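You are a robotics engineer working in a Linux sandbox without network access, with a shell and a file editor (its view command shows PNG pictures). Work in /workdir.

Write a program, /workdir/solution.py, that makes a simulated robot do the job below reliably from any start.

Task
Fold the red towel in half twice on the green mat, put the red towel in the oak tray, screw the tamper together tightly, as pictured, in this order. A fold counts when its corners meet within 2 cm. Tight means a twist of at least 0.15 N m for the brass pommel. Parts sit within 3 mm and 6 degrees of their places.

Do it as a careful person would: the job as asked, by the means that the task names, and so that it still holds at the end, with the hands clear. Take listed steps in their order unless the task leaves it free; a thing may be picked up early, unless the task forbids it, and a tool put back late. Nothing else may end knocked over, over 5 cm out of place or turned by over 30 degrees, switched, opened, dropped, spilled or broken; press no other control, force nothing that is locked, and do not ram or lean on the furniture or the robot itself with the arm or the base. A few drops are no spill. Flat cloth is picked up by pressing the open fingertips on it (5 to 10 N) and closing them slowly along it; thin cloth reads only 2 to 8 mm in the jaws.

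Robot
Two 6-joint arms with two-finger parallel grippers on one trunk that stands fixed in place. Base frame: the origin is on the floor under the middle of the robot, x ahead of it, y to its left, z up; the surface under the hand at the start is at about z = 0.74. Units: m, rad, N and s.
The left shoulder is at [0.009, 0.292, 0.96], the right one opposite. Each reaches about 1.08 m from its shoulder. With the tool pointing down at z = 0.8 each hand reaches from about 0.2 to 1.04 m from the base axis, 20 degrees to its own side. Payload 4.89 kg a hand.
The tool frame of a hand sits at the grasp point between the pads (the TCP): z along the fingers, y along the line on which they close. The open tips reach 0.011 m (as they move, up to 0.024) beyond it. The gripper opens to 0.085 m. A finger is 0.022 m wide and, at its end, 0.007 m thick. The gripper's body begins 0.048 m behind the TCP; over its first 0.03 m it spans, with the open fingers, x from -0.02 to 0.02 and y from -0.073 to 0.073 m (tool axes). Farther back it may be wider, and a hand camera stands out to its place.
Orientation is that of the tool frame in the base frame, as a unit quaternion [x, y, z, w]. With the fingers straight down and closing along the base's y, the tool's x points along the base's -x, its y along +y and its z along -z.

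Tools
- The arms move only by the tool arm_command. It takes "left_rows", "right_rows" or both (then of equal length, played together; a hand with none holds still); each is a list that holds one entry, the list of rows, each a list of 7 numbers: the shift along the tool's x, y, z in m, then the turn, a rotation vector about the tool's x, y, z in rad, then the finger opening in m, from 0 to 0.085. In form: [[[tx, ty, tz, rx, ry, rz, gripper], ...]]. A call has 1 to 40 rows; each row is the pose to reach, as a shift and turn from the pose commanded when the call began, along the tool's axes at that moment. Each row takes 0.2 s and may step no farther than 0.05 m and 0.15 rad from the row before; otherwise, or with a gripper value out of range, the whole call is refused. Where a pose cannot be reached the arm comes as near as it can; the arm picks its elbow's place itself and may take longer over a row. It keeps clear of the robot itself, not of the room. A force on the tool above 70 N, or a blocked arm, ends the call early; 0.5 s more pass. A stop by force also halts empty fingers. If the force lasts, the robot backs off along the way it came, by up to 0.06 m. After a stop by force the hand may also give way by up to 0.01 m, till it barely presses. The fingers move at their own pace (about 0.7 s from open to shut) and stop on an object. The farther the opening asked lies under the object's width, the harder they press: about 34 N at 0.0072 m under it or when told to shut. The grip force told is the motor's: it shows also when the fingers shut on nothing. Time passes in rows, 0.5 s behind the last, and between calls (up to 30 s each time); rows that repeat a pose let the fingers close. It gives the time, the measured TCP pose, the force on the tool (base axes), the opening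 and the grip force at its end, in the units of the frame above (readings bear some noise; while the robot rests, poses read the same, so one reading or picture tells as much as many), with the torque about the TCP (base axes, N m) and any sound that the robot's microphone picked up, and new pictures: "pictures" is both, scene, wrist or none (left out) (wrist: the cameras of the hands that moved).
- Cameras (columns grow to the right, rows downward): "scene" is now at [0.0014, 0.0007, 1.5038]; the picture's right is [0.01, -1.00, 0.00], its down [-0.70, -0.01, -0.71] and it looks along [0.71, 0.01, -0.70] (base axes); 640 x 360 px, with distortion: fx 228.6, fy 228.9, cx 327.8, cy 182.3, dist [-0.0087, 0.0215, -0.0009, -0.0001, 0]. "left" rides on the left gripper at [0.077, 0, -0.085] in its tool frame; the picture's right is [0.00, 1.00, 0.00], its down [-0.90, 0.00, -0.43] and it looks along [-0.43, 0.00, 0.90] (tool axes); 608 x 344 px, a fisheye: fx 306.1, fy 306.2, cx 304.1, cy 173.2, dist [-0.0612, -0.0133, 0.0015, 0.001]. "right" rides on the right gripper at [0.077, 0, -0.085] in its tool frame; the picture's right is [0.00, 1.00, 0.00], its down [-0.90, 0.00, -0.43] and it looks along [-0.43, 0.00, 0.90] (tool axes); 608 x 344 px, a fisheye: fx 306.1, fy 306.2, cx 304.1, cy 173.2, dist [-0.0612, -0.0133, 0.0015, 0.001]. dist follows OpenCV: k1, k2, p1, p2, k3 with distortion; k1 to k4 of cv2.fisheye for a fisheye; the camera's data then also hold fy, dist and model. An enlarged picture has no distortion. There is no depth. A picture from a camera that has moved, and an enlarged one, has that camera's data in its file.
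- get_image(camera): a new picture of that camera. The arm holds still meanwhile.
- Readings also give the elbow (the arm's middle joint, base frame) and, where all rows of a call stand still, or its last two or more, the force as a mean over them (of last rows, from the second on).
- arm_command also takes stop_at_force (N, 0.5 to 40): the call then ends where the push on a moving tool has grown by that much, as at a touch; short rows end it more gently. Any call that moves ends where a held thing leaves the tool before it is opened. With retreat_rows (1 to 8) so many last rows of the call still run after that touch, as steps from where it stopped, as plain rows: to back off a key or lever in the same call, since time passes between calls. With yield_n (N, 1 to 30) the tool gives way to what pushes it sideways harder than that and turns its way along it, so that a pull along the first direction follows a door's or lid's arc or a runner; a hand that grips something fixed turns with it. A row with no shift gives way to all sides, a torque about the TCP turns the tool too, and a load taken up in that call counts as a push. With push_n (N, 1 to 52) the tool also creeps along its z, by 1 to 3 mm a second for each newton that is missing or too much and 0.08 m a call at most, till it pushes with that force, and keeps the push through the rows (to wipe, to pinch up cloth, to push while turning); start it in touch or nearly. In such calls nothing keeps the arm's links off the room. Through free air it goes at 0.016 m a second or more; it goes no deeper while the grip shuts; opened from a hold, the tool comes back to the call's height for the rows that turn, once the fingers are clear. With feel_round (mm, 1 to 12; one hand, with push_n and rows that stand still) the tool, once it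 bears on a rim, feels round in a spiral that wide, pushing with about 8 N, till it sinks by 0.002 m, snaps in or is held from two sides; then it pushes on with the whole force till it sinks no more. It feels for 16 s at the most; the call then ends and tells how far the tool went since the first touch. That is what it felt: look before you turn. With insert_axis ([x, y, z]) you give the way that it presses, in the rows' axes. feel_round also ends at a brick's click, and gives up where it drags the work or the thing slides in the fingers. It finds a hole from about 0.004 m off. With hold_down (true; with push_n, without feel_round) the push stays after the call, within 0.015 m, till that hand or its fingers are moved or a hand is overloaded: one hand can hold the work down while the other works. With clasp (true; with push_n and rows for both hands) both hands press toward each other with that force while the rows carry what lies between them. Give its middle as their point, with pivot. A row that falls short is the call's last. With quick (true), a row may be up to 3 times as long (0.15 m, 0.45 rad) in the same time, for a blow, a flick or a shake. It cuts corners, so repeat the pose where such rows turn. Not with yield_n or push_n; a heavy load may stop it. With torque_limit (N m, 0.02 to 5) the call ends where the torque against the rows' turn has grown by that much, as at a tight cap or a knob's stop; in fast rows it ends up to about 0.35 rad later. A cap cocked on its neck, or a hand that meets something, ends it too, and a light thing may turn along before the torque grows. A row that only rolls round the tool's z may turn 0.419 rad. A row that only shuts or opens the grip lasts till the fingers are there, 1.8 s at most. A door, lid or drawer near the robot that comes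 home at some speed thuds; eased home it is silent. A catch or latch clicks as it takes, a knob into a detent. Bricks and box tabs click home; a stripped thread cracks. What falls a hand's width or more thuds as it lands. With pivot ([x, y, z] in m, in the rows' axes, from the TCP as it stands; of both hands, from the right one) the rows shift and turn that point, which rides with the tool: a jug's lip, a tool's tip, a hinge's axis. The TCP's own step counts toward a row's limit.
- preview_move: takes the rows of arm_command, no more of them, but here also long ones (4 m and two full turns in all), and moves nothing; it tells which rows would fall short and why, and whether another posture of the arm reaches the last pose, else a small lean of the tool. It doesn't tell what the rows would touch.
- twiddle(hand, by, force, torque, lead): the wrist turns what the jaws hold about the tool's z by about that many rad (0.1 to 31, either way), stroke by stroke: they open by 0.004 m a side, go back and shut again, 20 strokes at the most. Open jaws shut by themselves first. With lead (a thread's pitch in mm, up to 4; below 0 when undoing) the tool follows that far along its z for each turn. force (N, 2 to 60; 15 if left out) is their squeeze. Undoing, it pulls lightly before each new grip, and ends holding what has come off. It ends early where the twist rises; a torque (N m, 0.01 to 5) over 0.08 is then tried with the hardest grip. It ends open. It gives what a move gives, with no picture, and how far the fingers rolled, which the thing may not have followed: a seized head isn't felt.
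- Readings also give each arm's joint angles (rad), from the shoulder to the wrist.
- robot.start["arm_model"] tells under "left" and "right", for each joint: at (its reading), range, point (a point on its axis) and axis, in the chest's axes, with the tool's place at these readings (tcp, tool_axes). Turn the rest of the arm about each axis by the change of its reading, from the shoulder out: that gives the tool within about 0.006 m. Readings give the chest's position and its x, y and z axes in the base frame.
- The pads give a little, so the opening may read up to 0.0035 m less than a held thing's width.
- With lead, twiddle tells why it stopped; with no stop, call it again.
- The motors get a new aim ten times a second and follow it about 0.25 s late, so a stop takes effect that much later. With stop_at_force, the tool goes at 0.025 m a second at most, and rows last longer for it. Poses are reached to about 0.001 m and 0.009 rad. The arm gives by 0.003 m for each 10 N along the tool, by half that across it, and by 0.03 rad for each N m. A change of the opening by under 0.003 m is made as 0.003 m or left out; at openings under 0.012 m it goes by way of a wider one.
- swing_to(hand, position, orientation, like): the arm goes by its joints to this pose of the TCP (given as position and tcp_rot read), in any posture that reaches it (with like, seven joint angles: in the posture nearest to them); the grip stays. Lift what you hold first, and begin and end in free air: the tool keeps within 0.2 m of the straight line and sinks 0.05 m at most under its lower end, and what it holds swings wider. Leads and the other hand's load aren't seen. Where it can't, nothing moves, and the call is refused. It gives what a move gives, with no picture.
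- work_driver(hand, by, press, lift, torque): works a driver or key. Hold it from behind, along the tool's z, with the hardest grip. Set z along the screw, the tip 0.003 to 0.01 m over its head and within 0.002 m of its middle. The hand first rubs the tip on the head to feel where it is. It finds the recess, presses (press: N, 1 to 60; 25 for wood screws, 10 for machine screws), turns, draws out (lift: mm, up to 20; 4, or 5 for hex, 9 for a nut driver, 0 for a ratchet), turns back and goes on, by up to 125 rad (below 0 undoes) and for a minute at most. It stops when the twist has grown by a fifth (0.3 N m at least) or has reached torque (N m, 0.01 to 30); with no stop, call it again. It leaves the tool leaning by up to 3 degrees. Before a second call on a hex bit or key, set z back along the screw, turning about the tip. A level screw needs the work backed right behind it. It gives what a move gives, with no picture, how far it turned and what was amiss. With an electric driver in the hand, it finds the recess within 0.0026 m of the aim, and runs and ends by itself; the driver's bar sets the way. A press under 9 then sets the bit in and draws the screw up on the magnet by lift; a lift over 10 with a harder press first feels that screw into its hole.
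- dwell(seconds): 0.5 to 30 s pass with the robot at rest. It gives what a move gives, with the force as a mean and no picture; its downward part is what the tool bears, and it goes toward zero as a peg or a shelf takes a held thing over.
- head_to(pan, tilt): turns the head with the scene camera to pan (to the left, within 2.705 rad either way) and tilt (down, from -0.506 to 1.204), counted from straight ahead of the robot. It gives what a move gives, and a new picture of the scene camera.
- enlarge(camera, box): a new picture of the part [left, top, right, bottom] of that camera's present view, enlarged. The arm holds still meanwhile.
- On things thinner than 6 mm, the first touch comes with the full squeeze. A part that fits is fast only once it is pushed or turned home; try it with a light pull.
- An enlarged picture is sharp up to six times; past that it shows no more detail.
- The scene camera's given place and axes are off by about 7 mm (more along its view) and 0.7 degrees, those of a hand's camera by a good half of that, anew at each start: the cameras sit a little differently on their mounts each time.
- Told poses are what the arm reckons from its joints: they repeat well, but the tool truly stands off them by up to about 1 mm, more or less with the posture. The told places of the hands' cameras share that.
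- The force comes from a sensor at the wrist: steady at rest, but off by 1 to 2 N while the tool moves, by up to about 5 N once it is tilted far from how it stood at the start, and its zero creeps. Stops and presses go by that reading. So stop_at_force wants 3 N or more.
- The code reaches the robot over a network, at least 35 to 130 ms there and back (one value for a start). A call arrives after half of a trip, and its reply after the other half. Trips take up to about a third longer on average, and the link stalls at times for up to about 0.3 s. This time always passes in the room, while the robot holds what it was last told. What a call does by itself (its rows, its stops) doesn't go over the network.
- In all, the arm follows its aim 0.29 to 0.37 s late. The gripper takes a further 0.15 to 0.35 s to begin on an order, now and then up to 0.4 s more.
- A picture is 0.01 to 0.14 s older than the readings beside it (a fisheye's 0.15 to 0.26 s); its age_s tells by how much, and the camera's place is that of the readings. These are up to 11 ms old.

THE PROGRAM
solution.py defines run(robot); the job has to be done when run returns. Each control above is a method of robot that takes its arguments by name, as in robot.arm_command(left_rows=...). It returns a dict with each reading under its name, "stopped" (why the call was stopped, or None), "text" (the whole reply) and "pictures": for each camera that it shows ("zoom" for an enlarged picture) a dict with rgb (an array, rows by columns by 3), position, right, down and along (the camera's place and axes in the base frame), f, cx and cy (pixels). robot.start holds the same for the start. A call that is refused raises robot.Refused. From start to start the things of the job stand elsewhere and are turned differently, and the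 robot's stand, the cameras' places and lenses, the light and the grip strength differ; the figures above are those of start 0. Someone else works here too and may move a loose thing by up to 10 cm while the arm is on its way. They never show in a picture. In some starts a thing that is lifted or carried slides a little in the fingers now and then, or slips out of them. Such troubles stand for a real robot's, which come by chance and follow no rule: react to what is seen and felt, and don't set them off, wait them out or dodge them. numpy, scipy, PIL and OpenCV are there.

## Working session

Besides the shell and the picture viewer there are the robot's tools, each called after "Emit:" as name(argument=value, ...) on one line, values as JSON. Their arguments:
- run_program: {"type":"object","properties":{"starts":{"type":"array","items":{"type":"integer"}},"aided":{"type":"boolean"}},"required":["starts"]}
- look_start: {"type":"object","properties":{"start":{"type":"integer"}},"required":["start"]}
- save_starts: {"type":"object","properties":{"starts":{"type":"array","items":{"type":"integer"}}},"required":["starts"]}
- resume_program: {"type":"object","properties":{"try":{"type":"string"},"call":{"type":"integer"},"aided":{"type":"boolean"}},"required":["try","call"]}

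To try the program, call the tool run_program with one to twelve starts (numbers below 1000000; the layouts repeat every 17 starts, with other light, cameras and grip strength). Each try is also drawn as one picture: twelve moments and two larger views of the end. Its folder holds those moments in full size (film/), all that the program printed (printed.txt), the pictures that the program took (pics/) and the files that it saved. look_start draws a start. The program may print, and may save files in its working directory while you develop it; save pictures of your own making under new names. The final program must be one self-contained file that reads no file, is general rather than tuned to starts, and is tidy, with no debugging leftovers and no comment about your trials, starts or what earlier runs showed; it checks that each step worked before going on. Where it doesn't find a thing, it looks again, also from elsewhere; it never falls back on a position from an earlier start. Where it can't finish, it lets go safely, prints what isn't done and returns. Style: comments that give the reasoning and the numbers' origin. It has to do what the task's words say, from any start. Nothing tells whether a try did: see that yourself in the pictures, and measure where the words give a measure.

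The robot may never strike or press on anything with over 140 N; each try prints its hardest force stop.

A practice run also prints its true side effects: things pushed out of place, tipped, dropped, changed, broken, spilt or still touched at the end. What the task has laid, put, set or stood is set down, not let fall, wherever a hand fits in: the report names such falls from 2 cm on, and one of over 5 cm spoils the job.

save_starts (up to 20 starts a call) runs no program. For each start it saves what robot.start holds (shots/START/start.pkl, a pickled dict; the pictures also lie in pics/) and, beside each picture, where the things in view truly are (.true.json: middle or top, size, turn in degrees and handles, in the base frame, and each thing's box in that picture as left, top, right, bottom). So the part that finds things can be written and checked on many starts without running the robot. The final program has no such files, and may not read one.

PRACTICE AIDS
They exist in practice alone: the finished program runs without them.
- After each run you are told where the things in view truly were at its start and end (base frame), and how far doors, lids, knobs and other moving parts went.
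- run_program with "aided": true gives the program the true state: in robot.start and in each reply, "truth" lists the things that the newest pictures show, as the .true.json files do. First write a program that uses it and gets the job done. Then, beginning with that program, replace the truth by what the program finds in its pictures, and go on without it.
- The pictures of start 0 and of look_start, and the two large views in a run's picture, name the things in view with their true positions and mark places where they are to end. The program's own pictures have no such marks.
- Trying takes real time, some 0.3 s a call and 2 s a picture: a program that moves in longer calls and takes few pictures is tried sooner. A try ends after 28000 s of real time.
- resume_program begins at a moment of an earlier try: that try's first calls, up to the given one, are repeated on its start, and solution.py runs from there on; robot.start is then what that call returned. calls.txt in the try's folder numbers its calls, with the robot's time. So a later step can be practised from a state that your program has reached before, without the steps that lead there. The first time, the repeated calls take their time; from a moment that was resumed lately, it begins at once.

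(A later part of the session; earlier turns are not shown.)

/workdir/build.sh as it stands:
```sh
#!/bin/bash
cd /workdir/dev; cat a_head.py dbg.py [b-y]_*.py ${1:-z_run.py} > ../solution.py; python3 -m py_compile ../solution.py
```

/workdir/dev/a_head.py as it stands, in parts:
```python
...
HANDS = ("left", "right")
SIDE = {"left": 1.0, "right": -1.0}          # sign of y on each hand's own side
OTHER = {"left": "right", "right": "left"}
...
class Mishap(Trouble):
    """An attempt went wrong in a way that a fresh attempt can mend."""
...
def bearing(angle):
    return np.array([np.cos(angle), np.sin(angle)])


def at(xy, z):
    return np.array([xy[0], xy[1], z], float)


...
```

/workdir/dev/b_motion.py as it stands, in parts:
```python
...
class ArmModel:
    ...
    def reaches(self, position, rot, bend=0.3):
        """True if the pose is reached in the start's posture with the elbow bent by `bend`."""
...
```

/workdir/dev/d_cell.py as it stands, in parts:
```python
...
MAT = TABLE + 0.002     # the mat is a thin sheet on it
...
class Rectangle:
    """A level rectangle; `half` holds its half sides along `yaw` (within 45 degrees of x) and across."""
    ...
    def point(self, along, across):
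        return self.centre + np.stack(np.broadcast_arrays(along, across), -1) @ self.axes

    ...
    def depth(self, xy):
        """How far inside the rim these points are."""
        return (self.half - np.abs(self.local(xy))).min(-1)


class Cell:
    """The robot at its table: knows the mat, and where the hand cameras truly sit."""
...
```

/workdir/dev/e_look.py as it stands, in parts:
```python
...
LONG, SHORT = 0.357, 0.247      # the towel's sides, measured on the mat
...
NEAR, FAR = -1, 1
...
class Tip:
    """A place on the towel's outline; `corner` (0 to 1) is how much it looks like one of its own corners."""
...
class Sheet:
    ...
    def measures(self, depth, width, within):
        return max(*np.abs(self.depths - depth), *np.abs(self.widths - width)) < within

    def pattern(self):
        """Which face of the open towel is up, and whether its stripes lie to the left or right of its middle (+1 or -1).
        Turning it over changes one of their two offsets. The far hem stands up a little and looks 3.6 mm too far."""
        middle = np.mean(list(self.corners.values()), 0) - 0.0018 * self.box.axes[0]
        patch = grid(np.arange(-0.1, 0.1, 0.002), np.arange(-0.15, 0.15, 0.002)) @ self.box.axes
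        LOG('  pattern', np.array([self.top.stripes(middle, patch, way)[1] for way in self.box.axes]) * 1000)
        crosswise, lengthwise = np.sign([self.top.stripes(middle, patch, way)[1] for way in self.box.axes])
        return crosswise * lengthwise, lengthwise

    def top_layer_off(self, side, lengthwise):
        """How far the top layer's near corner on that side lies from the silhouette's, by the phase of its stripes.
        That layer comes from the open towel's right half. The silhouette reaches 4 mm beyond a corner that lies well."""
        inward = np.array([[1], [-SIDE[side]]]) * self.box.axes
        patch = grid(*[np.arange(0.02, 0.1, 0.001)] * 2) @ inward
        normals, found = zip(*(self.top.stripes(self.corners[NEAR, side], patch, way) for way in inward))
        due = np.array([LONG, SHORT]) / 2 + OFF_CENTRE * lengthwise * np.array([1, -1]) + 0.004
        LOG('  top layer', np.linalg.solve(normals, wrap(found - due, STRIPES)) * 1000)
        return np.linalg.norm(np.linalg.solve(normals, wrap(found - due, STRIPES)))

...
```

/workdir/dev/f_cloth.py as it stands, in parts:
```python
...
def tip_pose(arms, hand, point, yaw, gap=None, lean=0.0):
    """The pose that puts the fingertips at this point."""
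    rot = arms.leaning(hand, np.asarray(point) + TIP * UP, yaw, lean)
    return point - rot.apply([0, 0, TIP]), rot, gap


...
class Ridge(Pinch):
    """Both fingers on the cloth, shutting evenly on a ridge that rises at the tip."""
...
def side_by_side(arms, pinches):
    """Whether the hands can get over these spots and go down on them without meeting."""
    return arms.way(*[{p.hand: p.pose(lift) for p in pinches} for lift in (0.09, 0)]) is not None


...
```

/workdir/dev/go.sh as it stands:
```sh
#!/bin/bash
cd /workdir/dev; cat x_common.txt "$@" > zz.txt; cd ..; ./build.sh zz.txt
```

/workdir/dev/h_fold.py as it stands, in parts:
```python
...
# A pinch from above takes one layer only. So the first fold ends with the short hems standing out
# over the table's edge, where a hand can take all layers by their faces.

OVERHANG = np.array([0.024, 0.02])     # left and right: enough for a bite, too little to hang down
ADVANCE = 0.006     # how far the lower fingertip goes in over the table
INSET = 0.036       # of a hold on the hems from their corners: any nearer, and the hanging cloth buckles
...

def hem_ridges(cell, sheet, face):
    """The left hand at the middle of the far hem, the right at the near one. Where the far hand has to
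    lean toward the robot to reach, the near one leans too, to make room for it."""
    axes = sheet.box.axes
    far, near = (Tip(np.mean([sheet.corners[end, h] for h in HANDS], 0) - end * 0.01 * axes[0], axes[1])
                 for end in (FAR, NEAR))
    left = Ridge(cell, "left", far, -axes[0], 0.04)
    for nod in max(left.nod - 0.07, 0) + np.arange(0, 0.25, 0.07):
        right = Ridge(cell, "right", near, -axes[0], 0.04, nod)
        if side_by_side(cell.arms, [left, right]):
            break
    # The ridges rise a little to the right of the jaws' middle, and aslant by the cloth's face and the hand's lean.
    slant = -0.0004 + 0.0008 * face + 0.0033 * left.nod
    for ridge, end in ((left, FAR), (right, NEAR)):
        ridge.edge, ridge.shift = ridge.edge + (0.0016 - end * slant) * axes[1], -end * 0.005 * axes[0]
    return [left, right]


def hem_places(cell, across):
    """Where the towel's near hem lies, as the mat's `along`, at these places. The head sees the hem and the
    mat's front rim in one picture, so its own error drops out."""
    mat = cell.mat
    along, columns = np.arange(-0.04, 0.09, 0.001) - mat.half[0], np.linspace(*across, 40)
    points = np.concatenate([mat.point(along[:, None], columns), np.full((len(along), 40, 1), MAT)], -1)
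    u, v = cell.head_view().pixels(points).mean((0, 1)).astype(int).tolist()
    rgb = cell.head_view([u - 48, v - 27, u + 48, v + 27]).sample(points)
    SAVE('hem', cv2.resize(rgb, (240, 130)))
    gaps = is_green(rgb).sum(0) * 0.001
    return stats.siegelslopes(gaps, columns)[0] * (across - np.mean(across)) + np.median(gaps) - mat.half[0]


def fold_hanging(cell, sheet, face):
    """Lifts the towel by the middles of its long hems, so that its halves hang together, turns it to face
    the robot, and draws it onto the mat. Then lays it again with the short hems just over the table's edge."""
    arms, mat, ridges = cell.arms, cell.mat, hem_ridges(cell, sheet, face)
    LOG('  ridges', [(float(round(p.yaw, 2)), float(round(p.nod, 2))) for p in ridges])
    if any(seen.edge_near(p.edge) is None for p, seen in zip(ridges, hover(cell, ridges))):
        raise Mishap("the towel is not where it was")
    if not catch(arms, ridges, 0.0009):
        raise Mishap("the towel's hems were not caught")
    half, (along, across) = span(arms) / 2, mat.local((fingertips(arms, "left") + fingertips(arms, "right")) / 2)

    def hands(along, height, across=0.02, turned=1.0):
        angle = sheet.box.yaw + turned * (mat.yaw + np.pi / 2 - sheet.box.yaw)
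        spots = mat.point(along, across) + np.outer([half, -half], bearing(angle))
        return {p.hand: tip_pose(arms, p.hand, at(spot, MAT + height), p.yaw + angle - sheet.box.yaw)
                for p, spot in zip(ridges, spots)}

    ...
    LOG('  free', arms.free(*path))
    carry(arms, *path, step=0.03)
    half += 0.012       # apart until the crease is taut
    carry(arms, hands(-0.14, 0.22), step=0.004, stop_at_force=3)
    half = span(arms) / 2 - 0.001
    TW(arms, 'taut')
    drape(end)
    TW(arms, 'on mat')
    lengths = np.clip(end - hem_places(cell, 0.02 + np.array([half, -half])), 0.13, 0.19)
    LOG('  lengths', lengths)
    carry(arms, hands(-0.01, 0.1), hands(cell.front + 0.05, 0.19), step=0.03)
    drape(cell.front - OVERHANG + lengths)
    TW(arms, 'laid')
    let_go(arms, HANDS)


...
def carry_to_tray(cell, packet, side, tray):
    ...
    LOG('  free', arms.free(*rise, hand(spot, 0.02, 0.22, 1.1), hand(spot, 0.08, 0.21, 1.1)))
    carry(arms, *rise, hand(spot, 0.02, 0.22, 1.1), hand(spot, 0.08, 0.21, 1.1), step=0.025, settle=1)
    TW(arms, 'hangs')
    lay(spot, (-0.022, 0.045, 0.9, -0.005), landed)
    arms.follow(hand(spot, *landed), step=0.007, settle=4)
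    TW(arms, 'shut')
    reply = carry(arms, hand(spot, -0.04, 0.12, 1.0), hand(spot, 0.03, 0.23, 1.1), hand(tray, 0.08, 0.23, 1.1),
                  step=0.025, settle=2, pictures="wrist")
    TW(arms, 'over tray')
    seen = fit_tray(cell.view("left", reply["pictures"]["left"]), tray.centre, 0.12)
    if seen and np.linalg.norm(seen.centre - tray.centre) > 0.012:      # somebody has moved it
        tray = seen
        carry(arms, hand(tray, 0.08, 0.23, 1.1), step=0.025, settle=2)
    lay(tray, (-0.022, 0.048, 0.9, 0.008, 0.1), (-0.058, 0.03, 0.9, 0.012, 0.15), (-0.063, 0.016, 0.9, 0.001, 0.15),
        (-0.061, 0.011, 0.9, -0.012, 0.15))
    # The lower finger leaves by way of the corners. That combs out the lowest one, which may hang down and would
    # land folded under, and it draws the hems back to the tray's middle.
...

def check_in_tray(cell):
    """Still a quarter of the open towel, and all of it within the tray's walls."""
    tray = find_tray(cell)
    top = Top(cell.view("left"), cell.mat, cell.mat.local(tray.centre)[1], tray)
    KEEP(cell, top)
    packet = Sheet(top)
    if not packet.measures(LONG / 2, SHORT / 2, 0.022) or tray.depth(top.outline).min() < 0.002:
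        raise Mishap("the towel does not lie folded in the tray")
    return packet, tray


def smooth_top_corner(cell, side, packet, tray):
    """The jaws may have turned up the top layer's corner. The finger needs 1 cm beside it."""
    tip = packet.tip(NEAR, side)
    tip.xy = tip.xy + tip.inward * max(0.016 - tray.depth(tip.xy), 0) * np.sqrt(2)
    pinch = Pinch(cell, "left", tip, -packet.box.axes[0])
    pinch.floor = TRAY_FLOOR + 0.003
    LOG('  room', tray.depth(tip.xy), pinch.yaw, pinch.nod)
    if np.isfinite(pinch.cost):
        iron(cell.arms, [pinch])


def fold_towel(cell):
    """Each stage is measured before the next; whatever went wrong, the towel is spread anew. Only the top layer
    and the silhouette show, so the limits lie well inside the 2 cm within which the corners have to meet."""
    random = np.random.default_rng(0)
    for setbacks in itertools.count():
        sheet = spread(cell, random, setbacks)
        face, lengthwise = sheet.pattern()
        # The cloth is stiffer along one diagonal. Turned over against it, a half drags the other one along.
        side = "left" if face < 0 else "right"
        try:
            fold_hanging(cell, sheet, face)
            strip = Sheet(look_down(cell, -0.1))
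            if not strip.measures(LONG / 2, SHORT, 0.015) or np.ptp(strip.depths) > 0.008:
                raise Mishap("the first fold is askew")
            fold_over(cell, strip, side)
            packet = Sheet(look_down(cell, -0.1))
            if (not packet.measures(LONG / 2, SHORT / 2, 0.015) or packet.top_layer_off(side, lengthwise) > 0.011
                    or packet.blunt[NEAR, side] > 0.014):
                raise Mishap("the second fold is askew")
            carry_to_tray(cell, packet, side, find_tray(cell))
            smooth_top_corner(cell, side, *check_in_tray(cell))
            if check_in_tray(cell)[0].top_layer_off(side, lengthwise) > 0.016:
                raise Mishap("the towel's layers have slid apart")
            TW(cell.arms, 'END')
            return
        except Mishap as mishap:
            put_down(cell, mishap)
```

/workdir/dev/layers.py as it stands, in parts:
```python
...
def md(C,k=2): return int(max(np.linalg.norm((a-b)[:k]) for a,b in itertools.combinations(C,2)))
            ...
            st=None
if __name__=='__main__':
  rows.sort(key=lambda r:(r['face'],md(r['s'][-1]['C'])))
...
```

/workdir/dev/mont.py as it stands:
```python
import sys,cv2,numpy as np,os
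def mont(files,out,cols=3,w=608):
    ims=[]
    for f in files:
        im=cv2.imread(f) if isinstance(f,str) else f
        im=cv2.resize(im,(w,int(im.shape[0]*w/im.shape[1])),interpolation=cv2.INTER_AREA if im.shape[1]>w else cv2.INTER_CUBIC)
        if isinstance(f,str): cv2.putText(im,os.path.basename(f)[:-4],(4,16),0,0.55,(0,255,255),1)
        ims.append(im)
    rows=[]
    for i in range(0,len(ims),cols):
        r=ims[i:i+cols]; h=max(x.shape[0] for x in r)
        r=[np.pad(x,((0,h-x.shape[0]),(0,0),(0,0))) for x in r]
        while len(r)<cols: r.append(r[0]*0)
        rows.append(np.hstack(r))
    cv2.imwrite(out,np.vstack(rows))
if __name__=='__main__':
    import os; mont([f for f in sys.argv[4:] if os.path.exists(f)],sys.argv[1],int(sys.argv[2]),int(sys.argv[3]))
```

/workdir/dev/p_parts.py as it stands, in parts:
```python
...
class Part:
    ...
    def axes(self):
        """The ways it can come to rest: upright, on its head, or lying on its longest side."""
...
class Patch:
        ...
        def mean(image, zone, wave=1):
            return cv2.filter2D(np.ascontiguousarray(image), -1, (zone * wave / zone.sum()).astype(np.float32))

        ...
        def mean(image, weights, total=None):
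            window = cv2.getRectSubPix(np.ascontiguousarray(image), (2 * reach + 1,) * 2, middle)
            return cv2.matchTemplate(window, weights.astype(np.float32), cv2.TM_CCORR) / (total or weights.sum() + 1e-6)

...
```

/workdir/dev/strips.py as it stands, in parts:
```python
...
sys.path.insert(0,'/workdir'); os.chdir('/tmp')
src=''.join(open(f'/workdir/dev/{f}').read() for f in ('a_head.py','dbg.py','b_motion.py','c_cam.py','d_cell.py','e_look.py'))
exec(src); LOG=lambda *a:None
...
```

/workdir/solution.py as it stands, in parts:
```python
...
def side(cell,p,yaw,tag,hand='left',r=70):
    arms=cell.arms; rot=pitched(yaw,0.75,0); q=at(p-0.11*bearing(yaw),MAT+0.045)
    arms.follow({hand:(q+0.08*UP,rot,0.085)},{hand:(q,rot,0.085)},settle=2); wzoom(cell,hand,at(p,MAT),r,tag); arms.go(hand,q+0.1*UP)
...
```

```bash
cd /workdir/dev; python3 - <<'E'
import sys
sys.argv=['x']+__import__('glob').glob('../runs/08[5-9]_*')+__import__('glob').glob('../runs/09*_*')
exec(open('layers.py').read().split("if __name__")[0])
for r in rows:
    tags=[t for t,C in r['seq']]
    if 'over tray' not in tags: continue
    i=tags.index('over tray'); seq=r['seq'][i:]
    fr=[C for t,C in seq if t=='free']; ir=[C for t,C in seq if t=='ironed']
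    if fr and ir: print(r['run'][-7:], '%d/%d -> %d/%d'%(md(fr[0]),md(fr[0],3),md(ir[0]),md(ir[0],3)),end=' | ')
E
grep -n "sheet" ../runs/092_start302/log.txt | tail -3; grep -n "sheet" ../runs/092_start311/log.txt | tail -2;  grep -n "sheet" ../runs/092_start303/log.txt | tail -2; grep -h "top layer" ../runs/092_*/log.txt
```

```text
086_198 20/33 -> 13/25 | 087_216 6/14 -> 6/11 | 086_203 16/21 -> 15/20 | 087_207 26/28 -> 26/28 | 087_213 14/17 -> 15/17 | 087_211 26/26 -> 27/28 | 087_221 9/10 -> 10/11 | 086_199 11/19 -> 12/17 | 086_202 9/17 -> 9/17 | 087_212 7/10 -> 7/10 | 086_200 24/25 -> 25/25 | 086_201 19/19 -> 21/21 | 087_214 21/21 -> 21/21 | 087_223 6/15 -> 6/12 | 086_204 11/18 -> 11/18 | 087_209 7/13 -> 8/11 | 092_212 13/14 -> 9/10 | 092_207 36/41 -> 22/35 | 092_209 8/11 -> 8/11 | 092_303 13/15 -> 12/13 | 092_221 26/27 -> 37/143 | 092_311 14/15 -> 14/16 | 75:  sheet 0.248 box [197, 120] 0.09 d [178, 203] w [121, 122] [631, 303] 0 [614, 183] 20 [808, 321] 4 [817, 199] 6
86:  sheet 0.314 box [183, 187] -0.6 d [181, 163] w [185, 134] [716, 15] 27 [634, -151] 12 [823, -131] 0 [763, -251] 3
96:  sheet 0.667 box [314, 237] 0.47 d [328, 313] w [226, 87] [556, -80] 2 [676, -272] 0 [860, 41] 16 [887, -41] 46
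81:  sheet 0.264 box [194, 128] -0.05 d [184, 185] w [127, 120] [660, 400] 8 [658, 273] 1 [843, 383] 3 [843, 263] 3
86:  sheet 0.26 box [194, 128] -0.05 d [187, 178] w [128, 119] [658, 399] 14 [666, 271] 0 [845, 382] 2 [845, 262] 3
71:  sheet 0.268 box [194, 136] -0.17 d [194, 174] w [121, 130] [633, 420] 0 [618, 300] 1 [825, 386] 7 [788, 261] 4
76:  sheet 0.268 box [193, 136] -0.18 d [192, 177] w [123, 128] [634, 421] 2 [617, 299] 5 [824, 385] 4 [790, 260] 5
  top layer [4.074, -16.118]
  top layer [1.589, -3.433]
  top layer [-6.879, 3.327]
  top layer [-1.881, 0.994]
  top layer [0.516, 1.992]
  top layer [0.927, 3.011]
  top layer [0.845, 1.129]
  top layer [0.013, -4.95]
  top layer [2.022, -1.652]
  top layer [-2.561, -3.081]
  top layer [4.003, -1.545]
  top layer [-2.439, -7.042]
  top layer [7.585, -11.166]
```

```bash
cd /workdir/runs; sed -n 72,92p 092_start221/log.txt | cut -c1-260; grep -n -B4 -A3 HARDSTOP 092_start207/log.txt | cut -c1-260; grep -c HARDSTOP 08[5-9]*/log.txt 09*/log.txt | grep -v ':0'
```

```text
  pair [0.665, 0.099] [0.71, -0.244] 1.397 1.0 hem 1.0 cost 0.03 [-2.04, 2.45]
  refine left [0.665, 0.099] [0.664, 0.098] yaw -2.039 nod 0.0
  refine right [0.71, -0.244] [0.708, -0.244] yaw 2.449 nod 0.0
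[246s] pinched [[900,139,745],[875,-169,749],[727,-219,754],[692,82,755]] 0.86 [216,156,309,303,398,311] w 2.9 2.0 
[250s] lifted [[751,139,881],[751,-167,911],[733,-187,1101],[737,115,1103]] 0.16 [224,192,307,302,394,341] w 2.9 1.7 
[251s] taut [[763,130,878],[755,-176,911],[734,-197,1101],[736,126,1102]] 0.1 [226,192,308,323,397,358] w 2.9 1.7 STOP stopped in row 4 (left hand): the force on the tool changed by as much as was asked; the commanded p
  span 0.324 length 0.228
[258s] laid [[651,130,743],[661,-222,743],[876,-197,749],[870,123,750]] 0.9 [219,217,352,320,397,403] w 3.5 1.7 
[264s] look [[651,130,743],[662,-222,743],[903,-213,750],[884,117,753]] 0.97 [234,241,352,331,426,405] w 85.3 39.7 
  sheet 1.016 box [253, 365] 0.03 d [251, 250] w [361, 358] [648, 134] 4 [658, -227] 5 [900, 134] 10 [909, -224] 6
[277s] ironed [[651,129,743],[662,-222,743],[903,-215,751],[891,121,756]] 0.98 [240,241,351,336,427,413] w 65.5 65.5 
[279s] look [[651,129,743],[662,-222,743],[903,-215,751],[891,121,756]] 0.98 [240,241,351,336,427,413] w 85.3 40.9 
  sheet 1.014 box [252, 365] 0.03 d [248, 251] w [361, 357] [648, 134] 5 [658, -226] 5 [897, 132] 3 [909, -224] 6
  pattern [3.005, -4.432]
  ridges [(0.03, 0.28), (0.03, 0.21)]
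[297s] pinched [[651,112,743],[659,-206,743],[899,-207,747],[892,104,757]] 0.91 [242,240,318,311,404,388] w 2.0 2.3 
  free True
[303s] taut [[645,-164,808],[641,-127,818],[665,82,808],[627,71,817]] 0.08 [236,211,39,41,247,198] w 2.0 2.3 STOP stopped in row 3 (left hand): the force on the tool changed by as much as was asked; the commanded p
[308s] on mat [[674,-163,746],[687,-141,751],[679,88,743],[679,77,758]] 0.48 [240,229,26,19,251,218] w 2.3 2.3 
  lengths [0.166, 0.166]
[316s] laid [[609,-168,739],[619,-145,746],[608,83,731],[603,71,752]] 0.47 [239,229,26,25,251,217] w 2.3 2.3 
51-  sheet 0.402 box [140, 361] -0.2 d [59, 76] w [312, 343] [704, 140] 12 [651, -166] 0 [762, 127] 25 [712, -212] 10
52-  pair [0.761, 0.097] [0.664, -0.185] 0.0 0.0 hem 0.499 cost 0.409 [-0.62, -0.26]
53-  refine left [0.761, 0.097] [0.741, 0.1] yaw -0.622 nod 0.0
54-  refine right [0.664, -0.185] [0.669, -0.18] yaw -0.256 nod 0.0
55:HARDSTOP 166.2 stopped in row 2 (right hand): the force on the tool passed its limit at 70 N (the readings are from after the stop); the commanded pose is now the me
56-[166s] pinched [[723,74,771],[679,-169,768],[679,-151,759],[716,101,743]] 0.36 [40,20,247,255,230,274] w 5.2 2.0 STOP stopped in row 2 (right hand): the force on the tool passed its limit at 70 N (the readings are from
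57-[171s] lifted [[685,45,1117],[701,-213,1112],[685,-210,1109],[709,39,1061]] 0.23 [61,17,259,255,255,257] w 4.9 2.0 
58-[172s] taut [[685,59,1118],[701,-227,1111],[685,-223,1109],[710,68,1052]] 0.21 [71,17,287,298,282,301] w 4.9 2.0 STOP stopped in row 5 (right hand): the force on the tool changed by as much as was asked; the commanded 
086_start201/log.txt:1
086_start205/log.txt:1
092_start207/log.txt:1
092_start221/log.txt:1
```

```bash
cd /workdir/runs; grep -n -B9 -A3 HARDSTOP 092_start221/log.txt | cut -c1-230; grep -n -B2 -A1 HARDSTOP 086_start20[15]/log.txt | cut -c1-230; grep -n " 16[3-7]\.[0-9] s\|16[3-7]\.[0-9]" 092_start207/calls.txt | cut -c1-200 | head
```

```text
119-[412s] laid [[699,357,774],[707,335,762],[692,348,758],[695,355,771]] 0.25 [5,20,26,15,20,25] w 4.3 39.7 
120-[413s] open [[702,356,779],[711,335,766],[694,349,762],[701,353,777]] 0.25 [4,22,26,17,20,23] w 20.3 39.7 
121-[414s] combed [[702,358,780],[707,342,761],[701,362,769],[700,357,777]] 0.26 [4,22,25,9,12,23] w 20.3 39.7 
122-[417s] free [[691,364,761],[705,343,751],[691,365,747],[690,362,759]] 0.26 [3,26,27,12,14,25] w 20.3 39.7 
123-  tray 0.9279999732971191 [0.773, 0.307] 0.0 true [0.775, 0.306, 0.746] -90.0
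124-[420s] look [[691,364,761],[705,343,751],[691,365,747],[690,362,759]] 0.26 [3,26,27,12,14,25] w 85.3 39.7 
125-  sheet 0.258 box [194, 134] -0.01 d [168, 188] w [125, 120] [688, 363] 0 [679, 238] 4 [856, 364] 3 [867, 243] 3
126-  room 0.029 0.774 0.0
127-[434s] ironed [[670,382,754],[643,356,888],[668,357,747],[670,377,752]] 0.16 [5,143,139,21,26,140] w 65.3 39.7 
128:HARDSTOP 435.0 stopped in row 4 (left hand): the force on the tool passed its limit at 70 N (the readings are from after the stop); the commanded pose is now the mea
129-  tray 0.6759999990463257 [0.773, 0.305] 0.0 true [0.775, 0.306, 0.746] -90.0
130-[435s] look [[682,385,758],[685,360,767],[663,324,771],[682,380,755]] 0.21 [6,42,27,61,65,24] w 85.3 39.7 STOP stopped in row 4 (left hand): the force on the tool passed its limit at 70 N (the readings are from 
131-  sheet 0.196 box [146, 162] 0.71 d [95, 125] w [158, 111] [618, 347] 12 [706, 216] 15 [704, 388] 4 [786, 312] 13
086_start201/log.txt-264-[1252s/2679] on: short -0.2 miss [-0.5  0.6  0. ] [765, 42, 831] w 32.4 Fz 0.2 Tz 0.01 pommel [0, 0, -15] 144 tilt 0 g disc [0, 0, -52] 88 tilt 0 
086_start201/log.txt-265-[1261s/2689] shoulder 82.1 [765, 43, 848] w 22.0 Fz 0.2 Tz 0.01 g disc [0, -1, -69] 88 tilt 0 collar [0, -1, -86] 55 tilt 0 t grip [0, -1, -63] -178 tilt 0 pommel [0, -1, -32] 144 tilt 0 
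086_start201/log.txt:266:HARDSTOP 1264.2 stopped in row 1 (right hand): the force on the tool passed its limit at 70 N (the readings are from after the stop); the commanded pose is now the me
086_start201/log.txt-267-[1275s/2711] rolled [765, 43, 831] w 34.1 Fz 3.2 Tz 0.02 pommel [0, -1, -16] -108 tilt 0 g disc [0, -1, -52] 87 tilt 0 
--
086_start205/log.txt-202-  refine right [0.703, 0.015] [0.683, 0.022] yaw 2.51 nod 0.0
086_start205/log.txt-203-[696s] pinched [[656,123,731],[674,142,746],[644,115,754],[653,118,744]] 0.22 [14,41,30,14,27,32] w 2.4 3.1 
086_start205/log.txt:204:HARDSTOP 698.5 stopped in row 8 (right hand): the force on the tool passed its limit at 80 N (the readings are from after the stop) (hand on the other arm); the comm
086_start205/log.txt-205-[698s] STOPPED [[680,54,856],[712,51,841],[676,86,885],[683,80,889]] 0.2 [42,67,35,10,43,63] w 2.4 3.1 STOP stopped in row 8 (right hand): the force on the tool passed its limit at 80 N (the readings are f
86:86 165.2 s arm_command
87:87 166.2 s arm_command
88:88 166.3 s preview_move
```

```bash
cd /workdir/dev; mkdir -p old/v92; cp a_head.py [b-z]_*.py old/v92/; python3 - <<'E'
def sub(f,a,b):
    s=open(f).read(); assert s.count(a)==1,(f,a,s.count(a)); open(f,'w').write(s.replace(a,b))
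h='h_fold.py'
sub(h,'''# over the table's edge, where a hand can take all layers by their faces.

OVERHANG = np.array([0.024, 0.02])     # left and right: enough for a bite, too little to hang down
''','''# over the table's edge, where a hand can take all layers by their faces. The whole sequence has a mirror
# image: `side` names the hand that takes the far hem, and so the side on which the four corners end.

OVERHANG = np.array([0.024, 0.02])     # on that side and on the other: enough for a bite, too little to hang down
''')
s=open(h).read()
a=s.index('def hem_ridges'); b=s.index('def hem_places')
s=s[:a]+'''def hem_ridges(cell, sheet, side):
    """One hand at the middle of the far hem, the other at the near one. Where the far hand has to
    lean toward the robot to reach, the near one leans too, to make room for it."""
    ahead, aside = sheet.box.axes * [[1], [SIDE[side]]]
    tips = {end: Tip(np.mean([sheet.corners[end, h] for h in HANDS], 0) - end * 0.01 * ahead, aside) for end in (FAR, NEAR)}
    far = Ridge(cell, side, tips[FAR], -ahead, 0.04)
    for nod in max(far.nod - 0.07, 0) + np.arange(0, 0.25, 0.07):
        near = Ridge(cell, OTHER[side], tips[NEAR], -ahead, 0.04, nod)
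        if side_by_side(cell.arms, [far, near]):
            break
    # The crease comes out a little beside the jaws' middle, and aslant by the cloth's grain and the hand's lean.
    slant = -0.0012 + 0.0033 * far.nod
    for ridge, end in ((far, FAR), (near, NEAR)):
        ridge.edge, ridge.shift = ridge.edge + (0.0016 - end * slant) * aside, -end * 0.005 * ahead
    return [far, near]


'''+s[b:]
a=s.index('def smooth_top_corner'); b=s.index('def fold_towel')
s=s[:a]+s[b:]
open(h,'w').write(s)
sub(h,'def fold_hanging(cell, sheet, face):','def fold_hanging(cell, sheet, side):')
sub(h,'arms, mat, ridges = cell.arms, cell.mat, hem_ridges(cell, sheet, face)','arms, mat, ridges = cell.arms, cell.mat, hem_ridges(cell, sheet, side)')
sub(h,'(mat.yaw + np.pi / 2 - sheet.box.yaw)','(mat.yaw + SIDE[side] * np.pi / 2 - sheet.box.yaw)')
sub(h,'0.02 + np.array([half, -half])','0.02 + SIDE[side] * np.array([half, -half])')
sub(h,'''def check_in_tray(cell):
    """Still a quarter of the open towel, and all of it within the tray's walls."""''','''def check_in_tray(cell, side, crosswise):
    """Still a quarter of the open towel, its top layer in place, and all of it within the tray's walls."""''')
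sub(h,'''    if not packet.measures(LONG / 2, SHORT / 2, 0.022) or tray.depth(top.outline).min() < 0.002:
        raise Mishap("the towel does not lie folded in the tray")
    return packet, tray
''','''    if not packet.measures(LONG / 2, SHORT / 2, 0.03) or tray.depth(top.outline).min() < 0.002:
        raise Mishap("the towel does not lie folded in the tray")
    if packet.top_layer_off(side, crosswise) > 0.016:
        raise Mishap("the towel's layers have slid apart")
''')
sub(h,'face, lengthwise = sheet.pattern()','face, crosswise = sheet.pattern()')
sub(h,'fold_hanging(cell, sheet, face)','fold_hanging(cell, sheet, side)')
sub(h,'packet.top_layer_off(side, lengthwise) > 0.011','packet.top_layer_off(side, crosswise) > 0.011')
sub(h,'''            smooth_top_corner(cell, side, *check_in_tray(cell))
            if check_in_tray(cell)[0].top_layer_off(side, lengthwise) > 0.016:
                raise Mishap("the towel's layers have slid apart")
''','''            check_in_tray(cell, side, crosswise)
''')
e='e_look.py'
sub(e,'''"""Which face of the open towel is up, and whether its stripes lie to the left or right of its middle (+1 or -1).''','''"""Which face of the open towel is up, and whether its stripes lie beyond its middle or before it (+1 or -1).''')
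sub(e,'return crosswise * lengthwise, lengthwise','return crosswise * lengthwise, crosswise')
sub(e,'def top_layer_off(self, side, lengthwise):','def top_layer_off(self, side, crosswise):')
sub(e,'''That layer comes from the open towel's right half. The silhouette reaches 4 mm beyond a corner that lies well."""''','''It was the open towel's near corner on the other side. The silhouette reaches 4 mm beyond one that lies well."""''')
sub(e,'OFF_CENTRE * lengthwise * np.array([1, -1])','OFF_CENTRE * crosswise * np.array([-1, 1])')
E
grep -n "floor" f_cloth.py g_spread.py | head; cat mirror.py | head -60
```

```text
f_cloth.py:34:        self.hand, self.edge, self.depth, self.floor, self.cost = hand, tip.xy, depth, MAT, np.inf
f_cloth.py:51:        return at(xy, self.floor + 0.002 + lift) - rot.apply([min(0.009, 0.05 * self.nod), 0, finger_reach(gap)]), rot, gap
g_spread.py:16:    so it is told from the oak and the floor by red and blue together."""
g_spread.py:125:    ridge.floor += arms.pos[hand][2] - ridge.pose()[0][2]
exec(open('/workdir/dev/tools.py').read())
_TRUTH={}
def LOG(*a): pass
mats=set()
for n in range(17):
    for t in json.load(open(glob.glob(f'/workdir/shots/{n}/pics/*scene.true.json')[0])) if 0 else []: pass
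for f in glob.glob('/workdir/runs/0[5-8]*/log.txt'):
    m=re.search(r'^mat \[(\S+), (\S+)\]',open(f).read(),re.M)
    if m: mats.add((round(float(m[1])/0.05-0.9)*0.05+0.045,round(float(m[2])/0.05-0.1)*0.05+0.005))
print(mats)
class R: start=pickle.load(open('/workdir/shots/0/start.pkl','rb'))
for c in sorted(mats):
  cell=Cell(R); cell.mat=mat=Rectangle(c,[0.15,0.215],0); cell.front=-0.175; arms=cell.arms; axes=mat.axes
  for side in HANDS:
    other,way=OTHER[side],SIDE[side]
    cor={(e,h):mat.point(-0.197+(0.18 if e==FAR else 0),0.02+SIDE[h]*0.125) for e in (NEAR,FAR) for h in HANDS}
    start,end=(mat.local(cor[NEAR,h])[1]-SIDE[h]*INSET for h in (other,side))
    P=lambda hand,across,roll: flattest(arms,lambda pitch:[{hand:jaws_at_edge(cell,across,*a,pitch,roll,g)} for a,g in (((0.05,-0.03),0.05),((-ADVANCE,0.007),0))])
    pitch=P(other,start,-way*np.pi/2)
    far=Pinch(cell,side,Tip(cor[FAR,other]-0.012*axes[0],way*axes[1]-0.05*axes[0]),axes[0],0.034,-0.21)
    held=far.edge+far.inward*0.034; upright=far.pose()[1]; goal=cor[FAR,side]-0.012*axes[0]-way*0.027*axes[1]
    def hands(k,height,turned,back=0.0,gap=0.0):
        lean=Rot.from_rotvec(-way*0.7*k*at(axes[0],0))*Rot.from_rotvec(way*k*twist*UP)*upright
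        spot=at(held+k*(goal-held)+way*back*axes[1],MAT+height+0.4*back); roll=way*(0.98*turned-0.5)*np.pi
        return {other:jaws_at_edge(cell,start+k*(end-start),back-ADVANCE+0.002*k,height,pitch,roll,gap),side:on_lower_tip(spot,lean,gap)}
    for twist in np.arange(0,0.6,0.05):
        if arms.model[side].reaches(*hands(1,0.08,1,0.06)[side][:2]): break
    ok={h:''.join('.' if arms.model[h].reaches(*hands(*p)[h][:2],0.15) else 'X' for p in ((0,0.02,0.1),(0.1,0.04,0.45),(0.3,0.05,0.85),(0.6,0.045,1),(0.85,0.035,1),(1,0.012,1),(1,0.08,1,0.06))) for h in HANDS}
    low=P('left',end,np.pi/2)
    hp=lambda al,h,p:on_lower_tip(at(mat.point(-0.03+al,end),MAT+h),pitched(0,p,np.pi/2),0)[:2]
    ok2=''.join('.' if arms.model['left'].reaches(*hp(*p),0.15) else 'X' for p in ((0.02,0.22,1.1),(0.08,0.21,1.1),(0.04,0.1,1.0),(-0.064,0.014,0.85)))
    print(np.round(c,3),side,'pitch %.2f far yaw %.2f nod %.2f cost %.2f twist %.2f'%(pitch,far.yaw,far.nod,far.cost,twist),ok,'low %.2f'%low,ok2)
```

```bash
cd /workdir/dev; ./go.sh exp17.txt; head -12 tools.py; cat > mirror2.py <<'E'
exec(open('/workdir/dev/mirror.py').read().split("for c in sorted(mats)")[0])
for c in sorted(mats):
  cell=Cell(R); cell.mat=mat=Rectangle(c,[0.15,0.215],0); cell.front=-0.175; arms=cell.arms; ahead=mat.axes[0]
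  for side in HANDS:
    aside=mat.axes[1]*SIDE[side]
    far=Ridge(cell,side,Tip(mat.point(0.13,0.01),aside),-ahead,0.04); near=Ridge(cell,OTHER[side],Tip(mat.point(-0.1,0.01),aside),-ahead,0.04,max(far.nod-0.07,0))
    def hands(along,height,turned=1.0):
        angle=turned*SIDE[side]*np.pi/2; spots=mat.point(along,0.02)+np.outer([0.113,-0.113],bearing(angle))
        return {p.hand:tip_pose(arms,p.hand,at(s,MAT+height),p.yaw+angle) for p,s in zip((far,near),spots)}
    ok={h:''.join('.' if arms.model[h].reaches(*hands(*p)[h][:2]) else 'X' for p in ((-0.12,0.22,0.33),(-0.14,0.22,0.67),(-0.14,0.22),(-0.215,0.1),(0.04,0.008))) for h in HANDS}
    print(np.round(c,3),side,'far %.2f %.2f %.2f near %.2f %.2f %.2f'%(far.yaw,far.nod,far.cost,near.yaw,near.nod,near.cost),ok)
E
python3 mirror2.py
```

```text
import json,glob,sys,re,pickle,os
def LOG(*a): print(*[np.round(x,4).tolist() if isinstance(x,(np.ndarray,float,np.floating)) else x for x in a])
def SAVE(*a): pass
def TW(*a): pass
def TRUE(*a): pass
exec(''.join(open(f).read() for f in sorted(glob.glob('/workdir/dev/[a-y]_*.py'))))
sys.path.insert(0,'/workdir/dev')
from mont import mont
def loadpic(f):
    d=json.load(open(f[:-3]+'json')); d['rgb']=cv2.imread(f)[...,::-1].copy(); return d
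def loadtop(f):
    d=eval(open(f[:-3]+'txt').read()); mat=Rectangle(*d['mat'])
{(1.595, 0.005), (0.7450000000000001, 0.005), (0.7450000000000001, -0.045000000000000005), (0.8450000000000001, 0.005), (0.795, -0.045000000000000005), (0.7450000000000001, -0.095)}
[ 0.745 -0.095] left far 0.00 0.28 0.56 near -0.00 0.21 0.42 {'left': '.....', 'right': '.....'}
[ 0.745 -0.095] right far -0.00 0.00 0.00 near -0.00 0.00 0.00 {'left': '.....', 'right': '.....'}
[ 0.745 -0.045] left far 0.00 0.14 0.28 near -0.00 0.07 0.14 {'left': '.....', 'right': '.....'}
[ 0.745 -0.045] right far -0.00 0.00 0.00 near -0.00 0.00 0.00 {'left': '.....', 'right': '.....'}
[0.745 0.005] left far 0.00 0.00 0.00 near -0.00 0.00 0.00 {'left': '.....', 'right': '.....'}
[0.745 0.005] right far -0.00 0.07 0.14 near -0.00 0.00 0.00 {'left': '.....', 'right': '.....'}
[ 0.795 -0.045] left far 0.00 0.35 0.70 near -0.00 0.28 0.56 {'left': '.....', 'right': '.....'}
[ 0.795 -0.045] right far -0.00 0.21 0.42 near -0.00 0.14 0.28 {'left': '.....', 'right': '.....'}
[0.845 0.005] left far 0.00 0.49 0.98 near -0.00 0.42 0.84 {'left': '.....', 'right': '.....'}
[0.845 0.005] right far -0.00 0.56 1.12 near -0.00 0.49 0.98 {'left': '.....', 'right': '.....'}
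[1.595 0.005] left far -1.94 0.63 inf near 1.94 0.63 inf {'left': 'XXXXX', 'right': 'XXXXX'}
[1.595 0.005] right far 1.94 0.63 inf near -1.94 0.63 inf {'left': 'XXXXX', 'right': 'XXXXX'}
```

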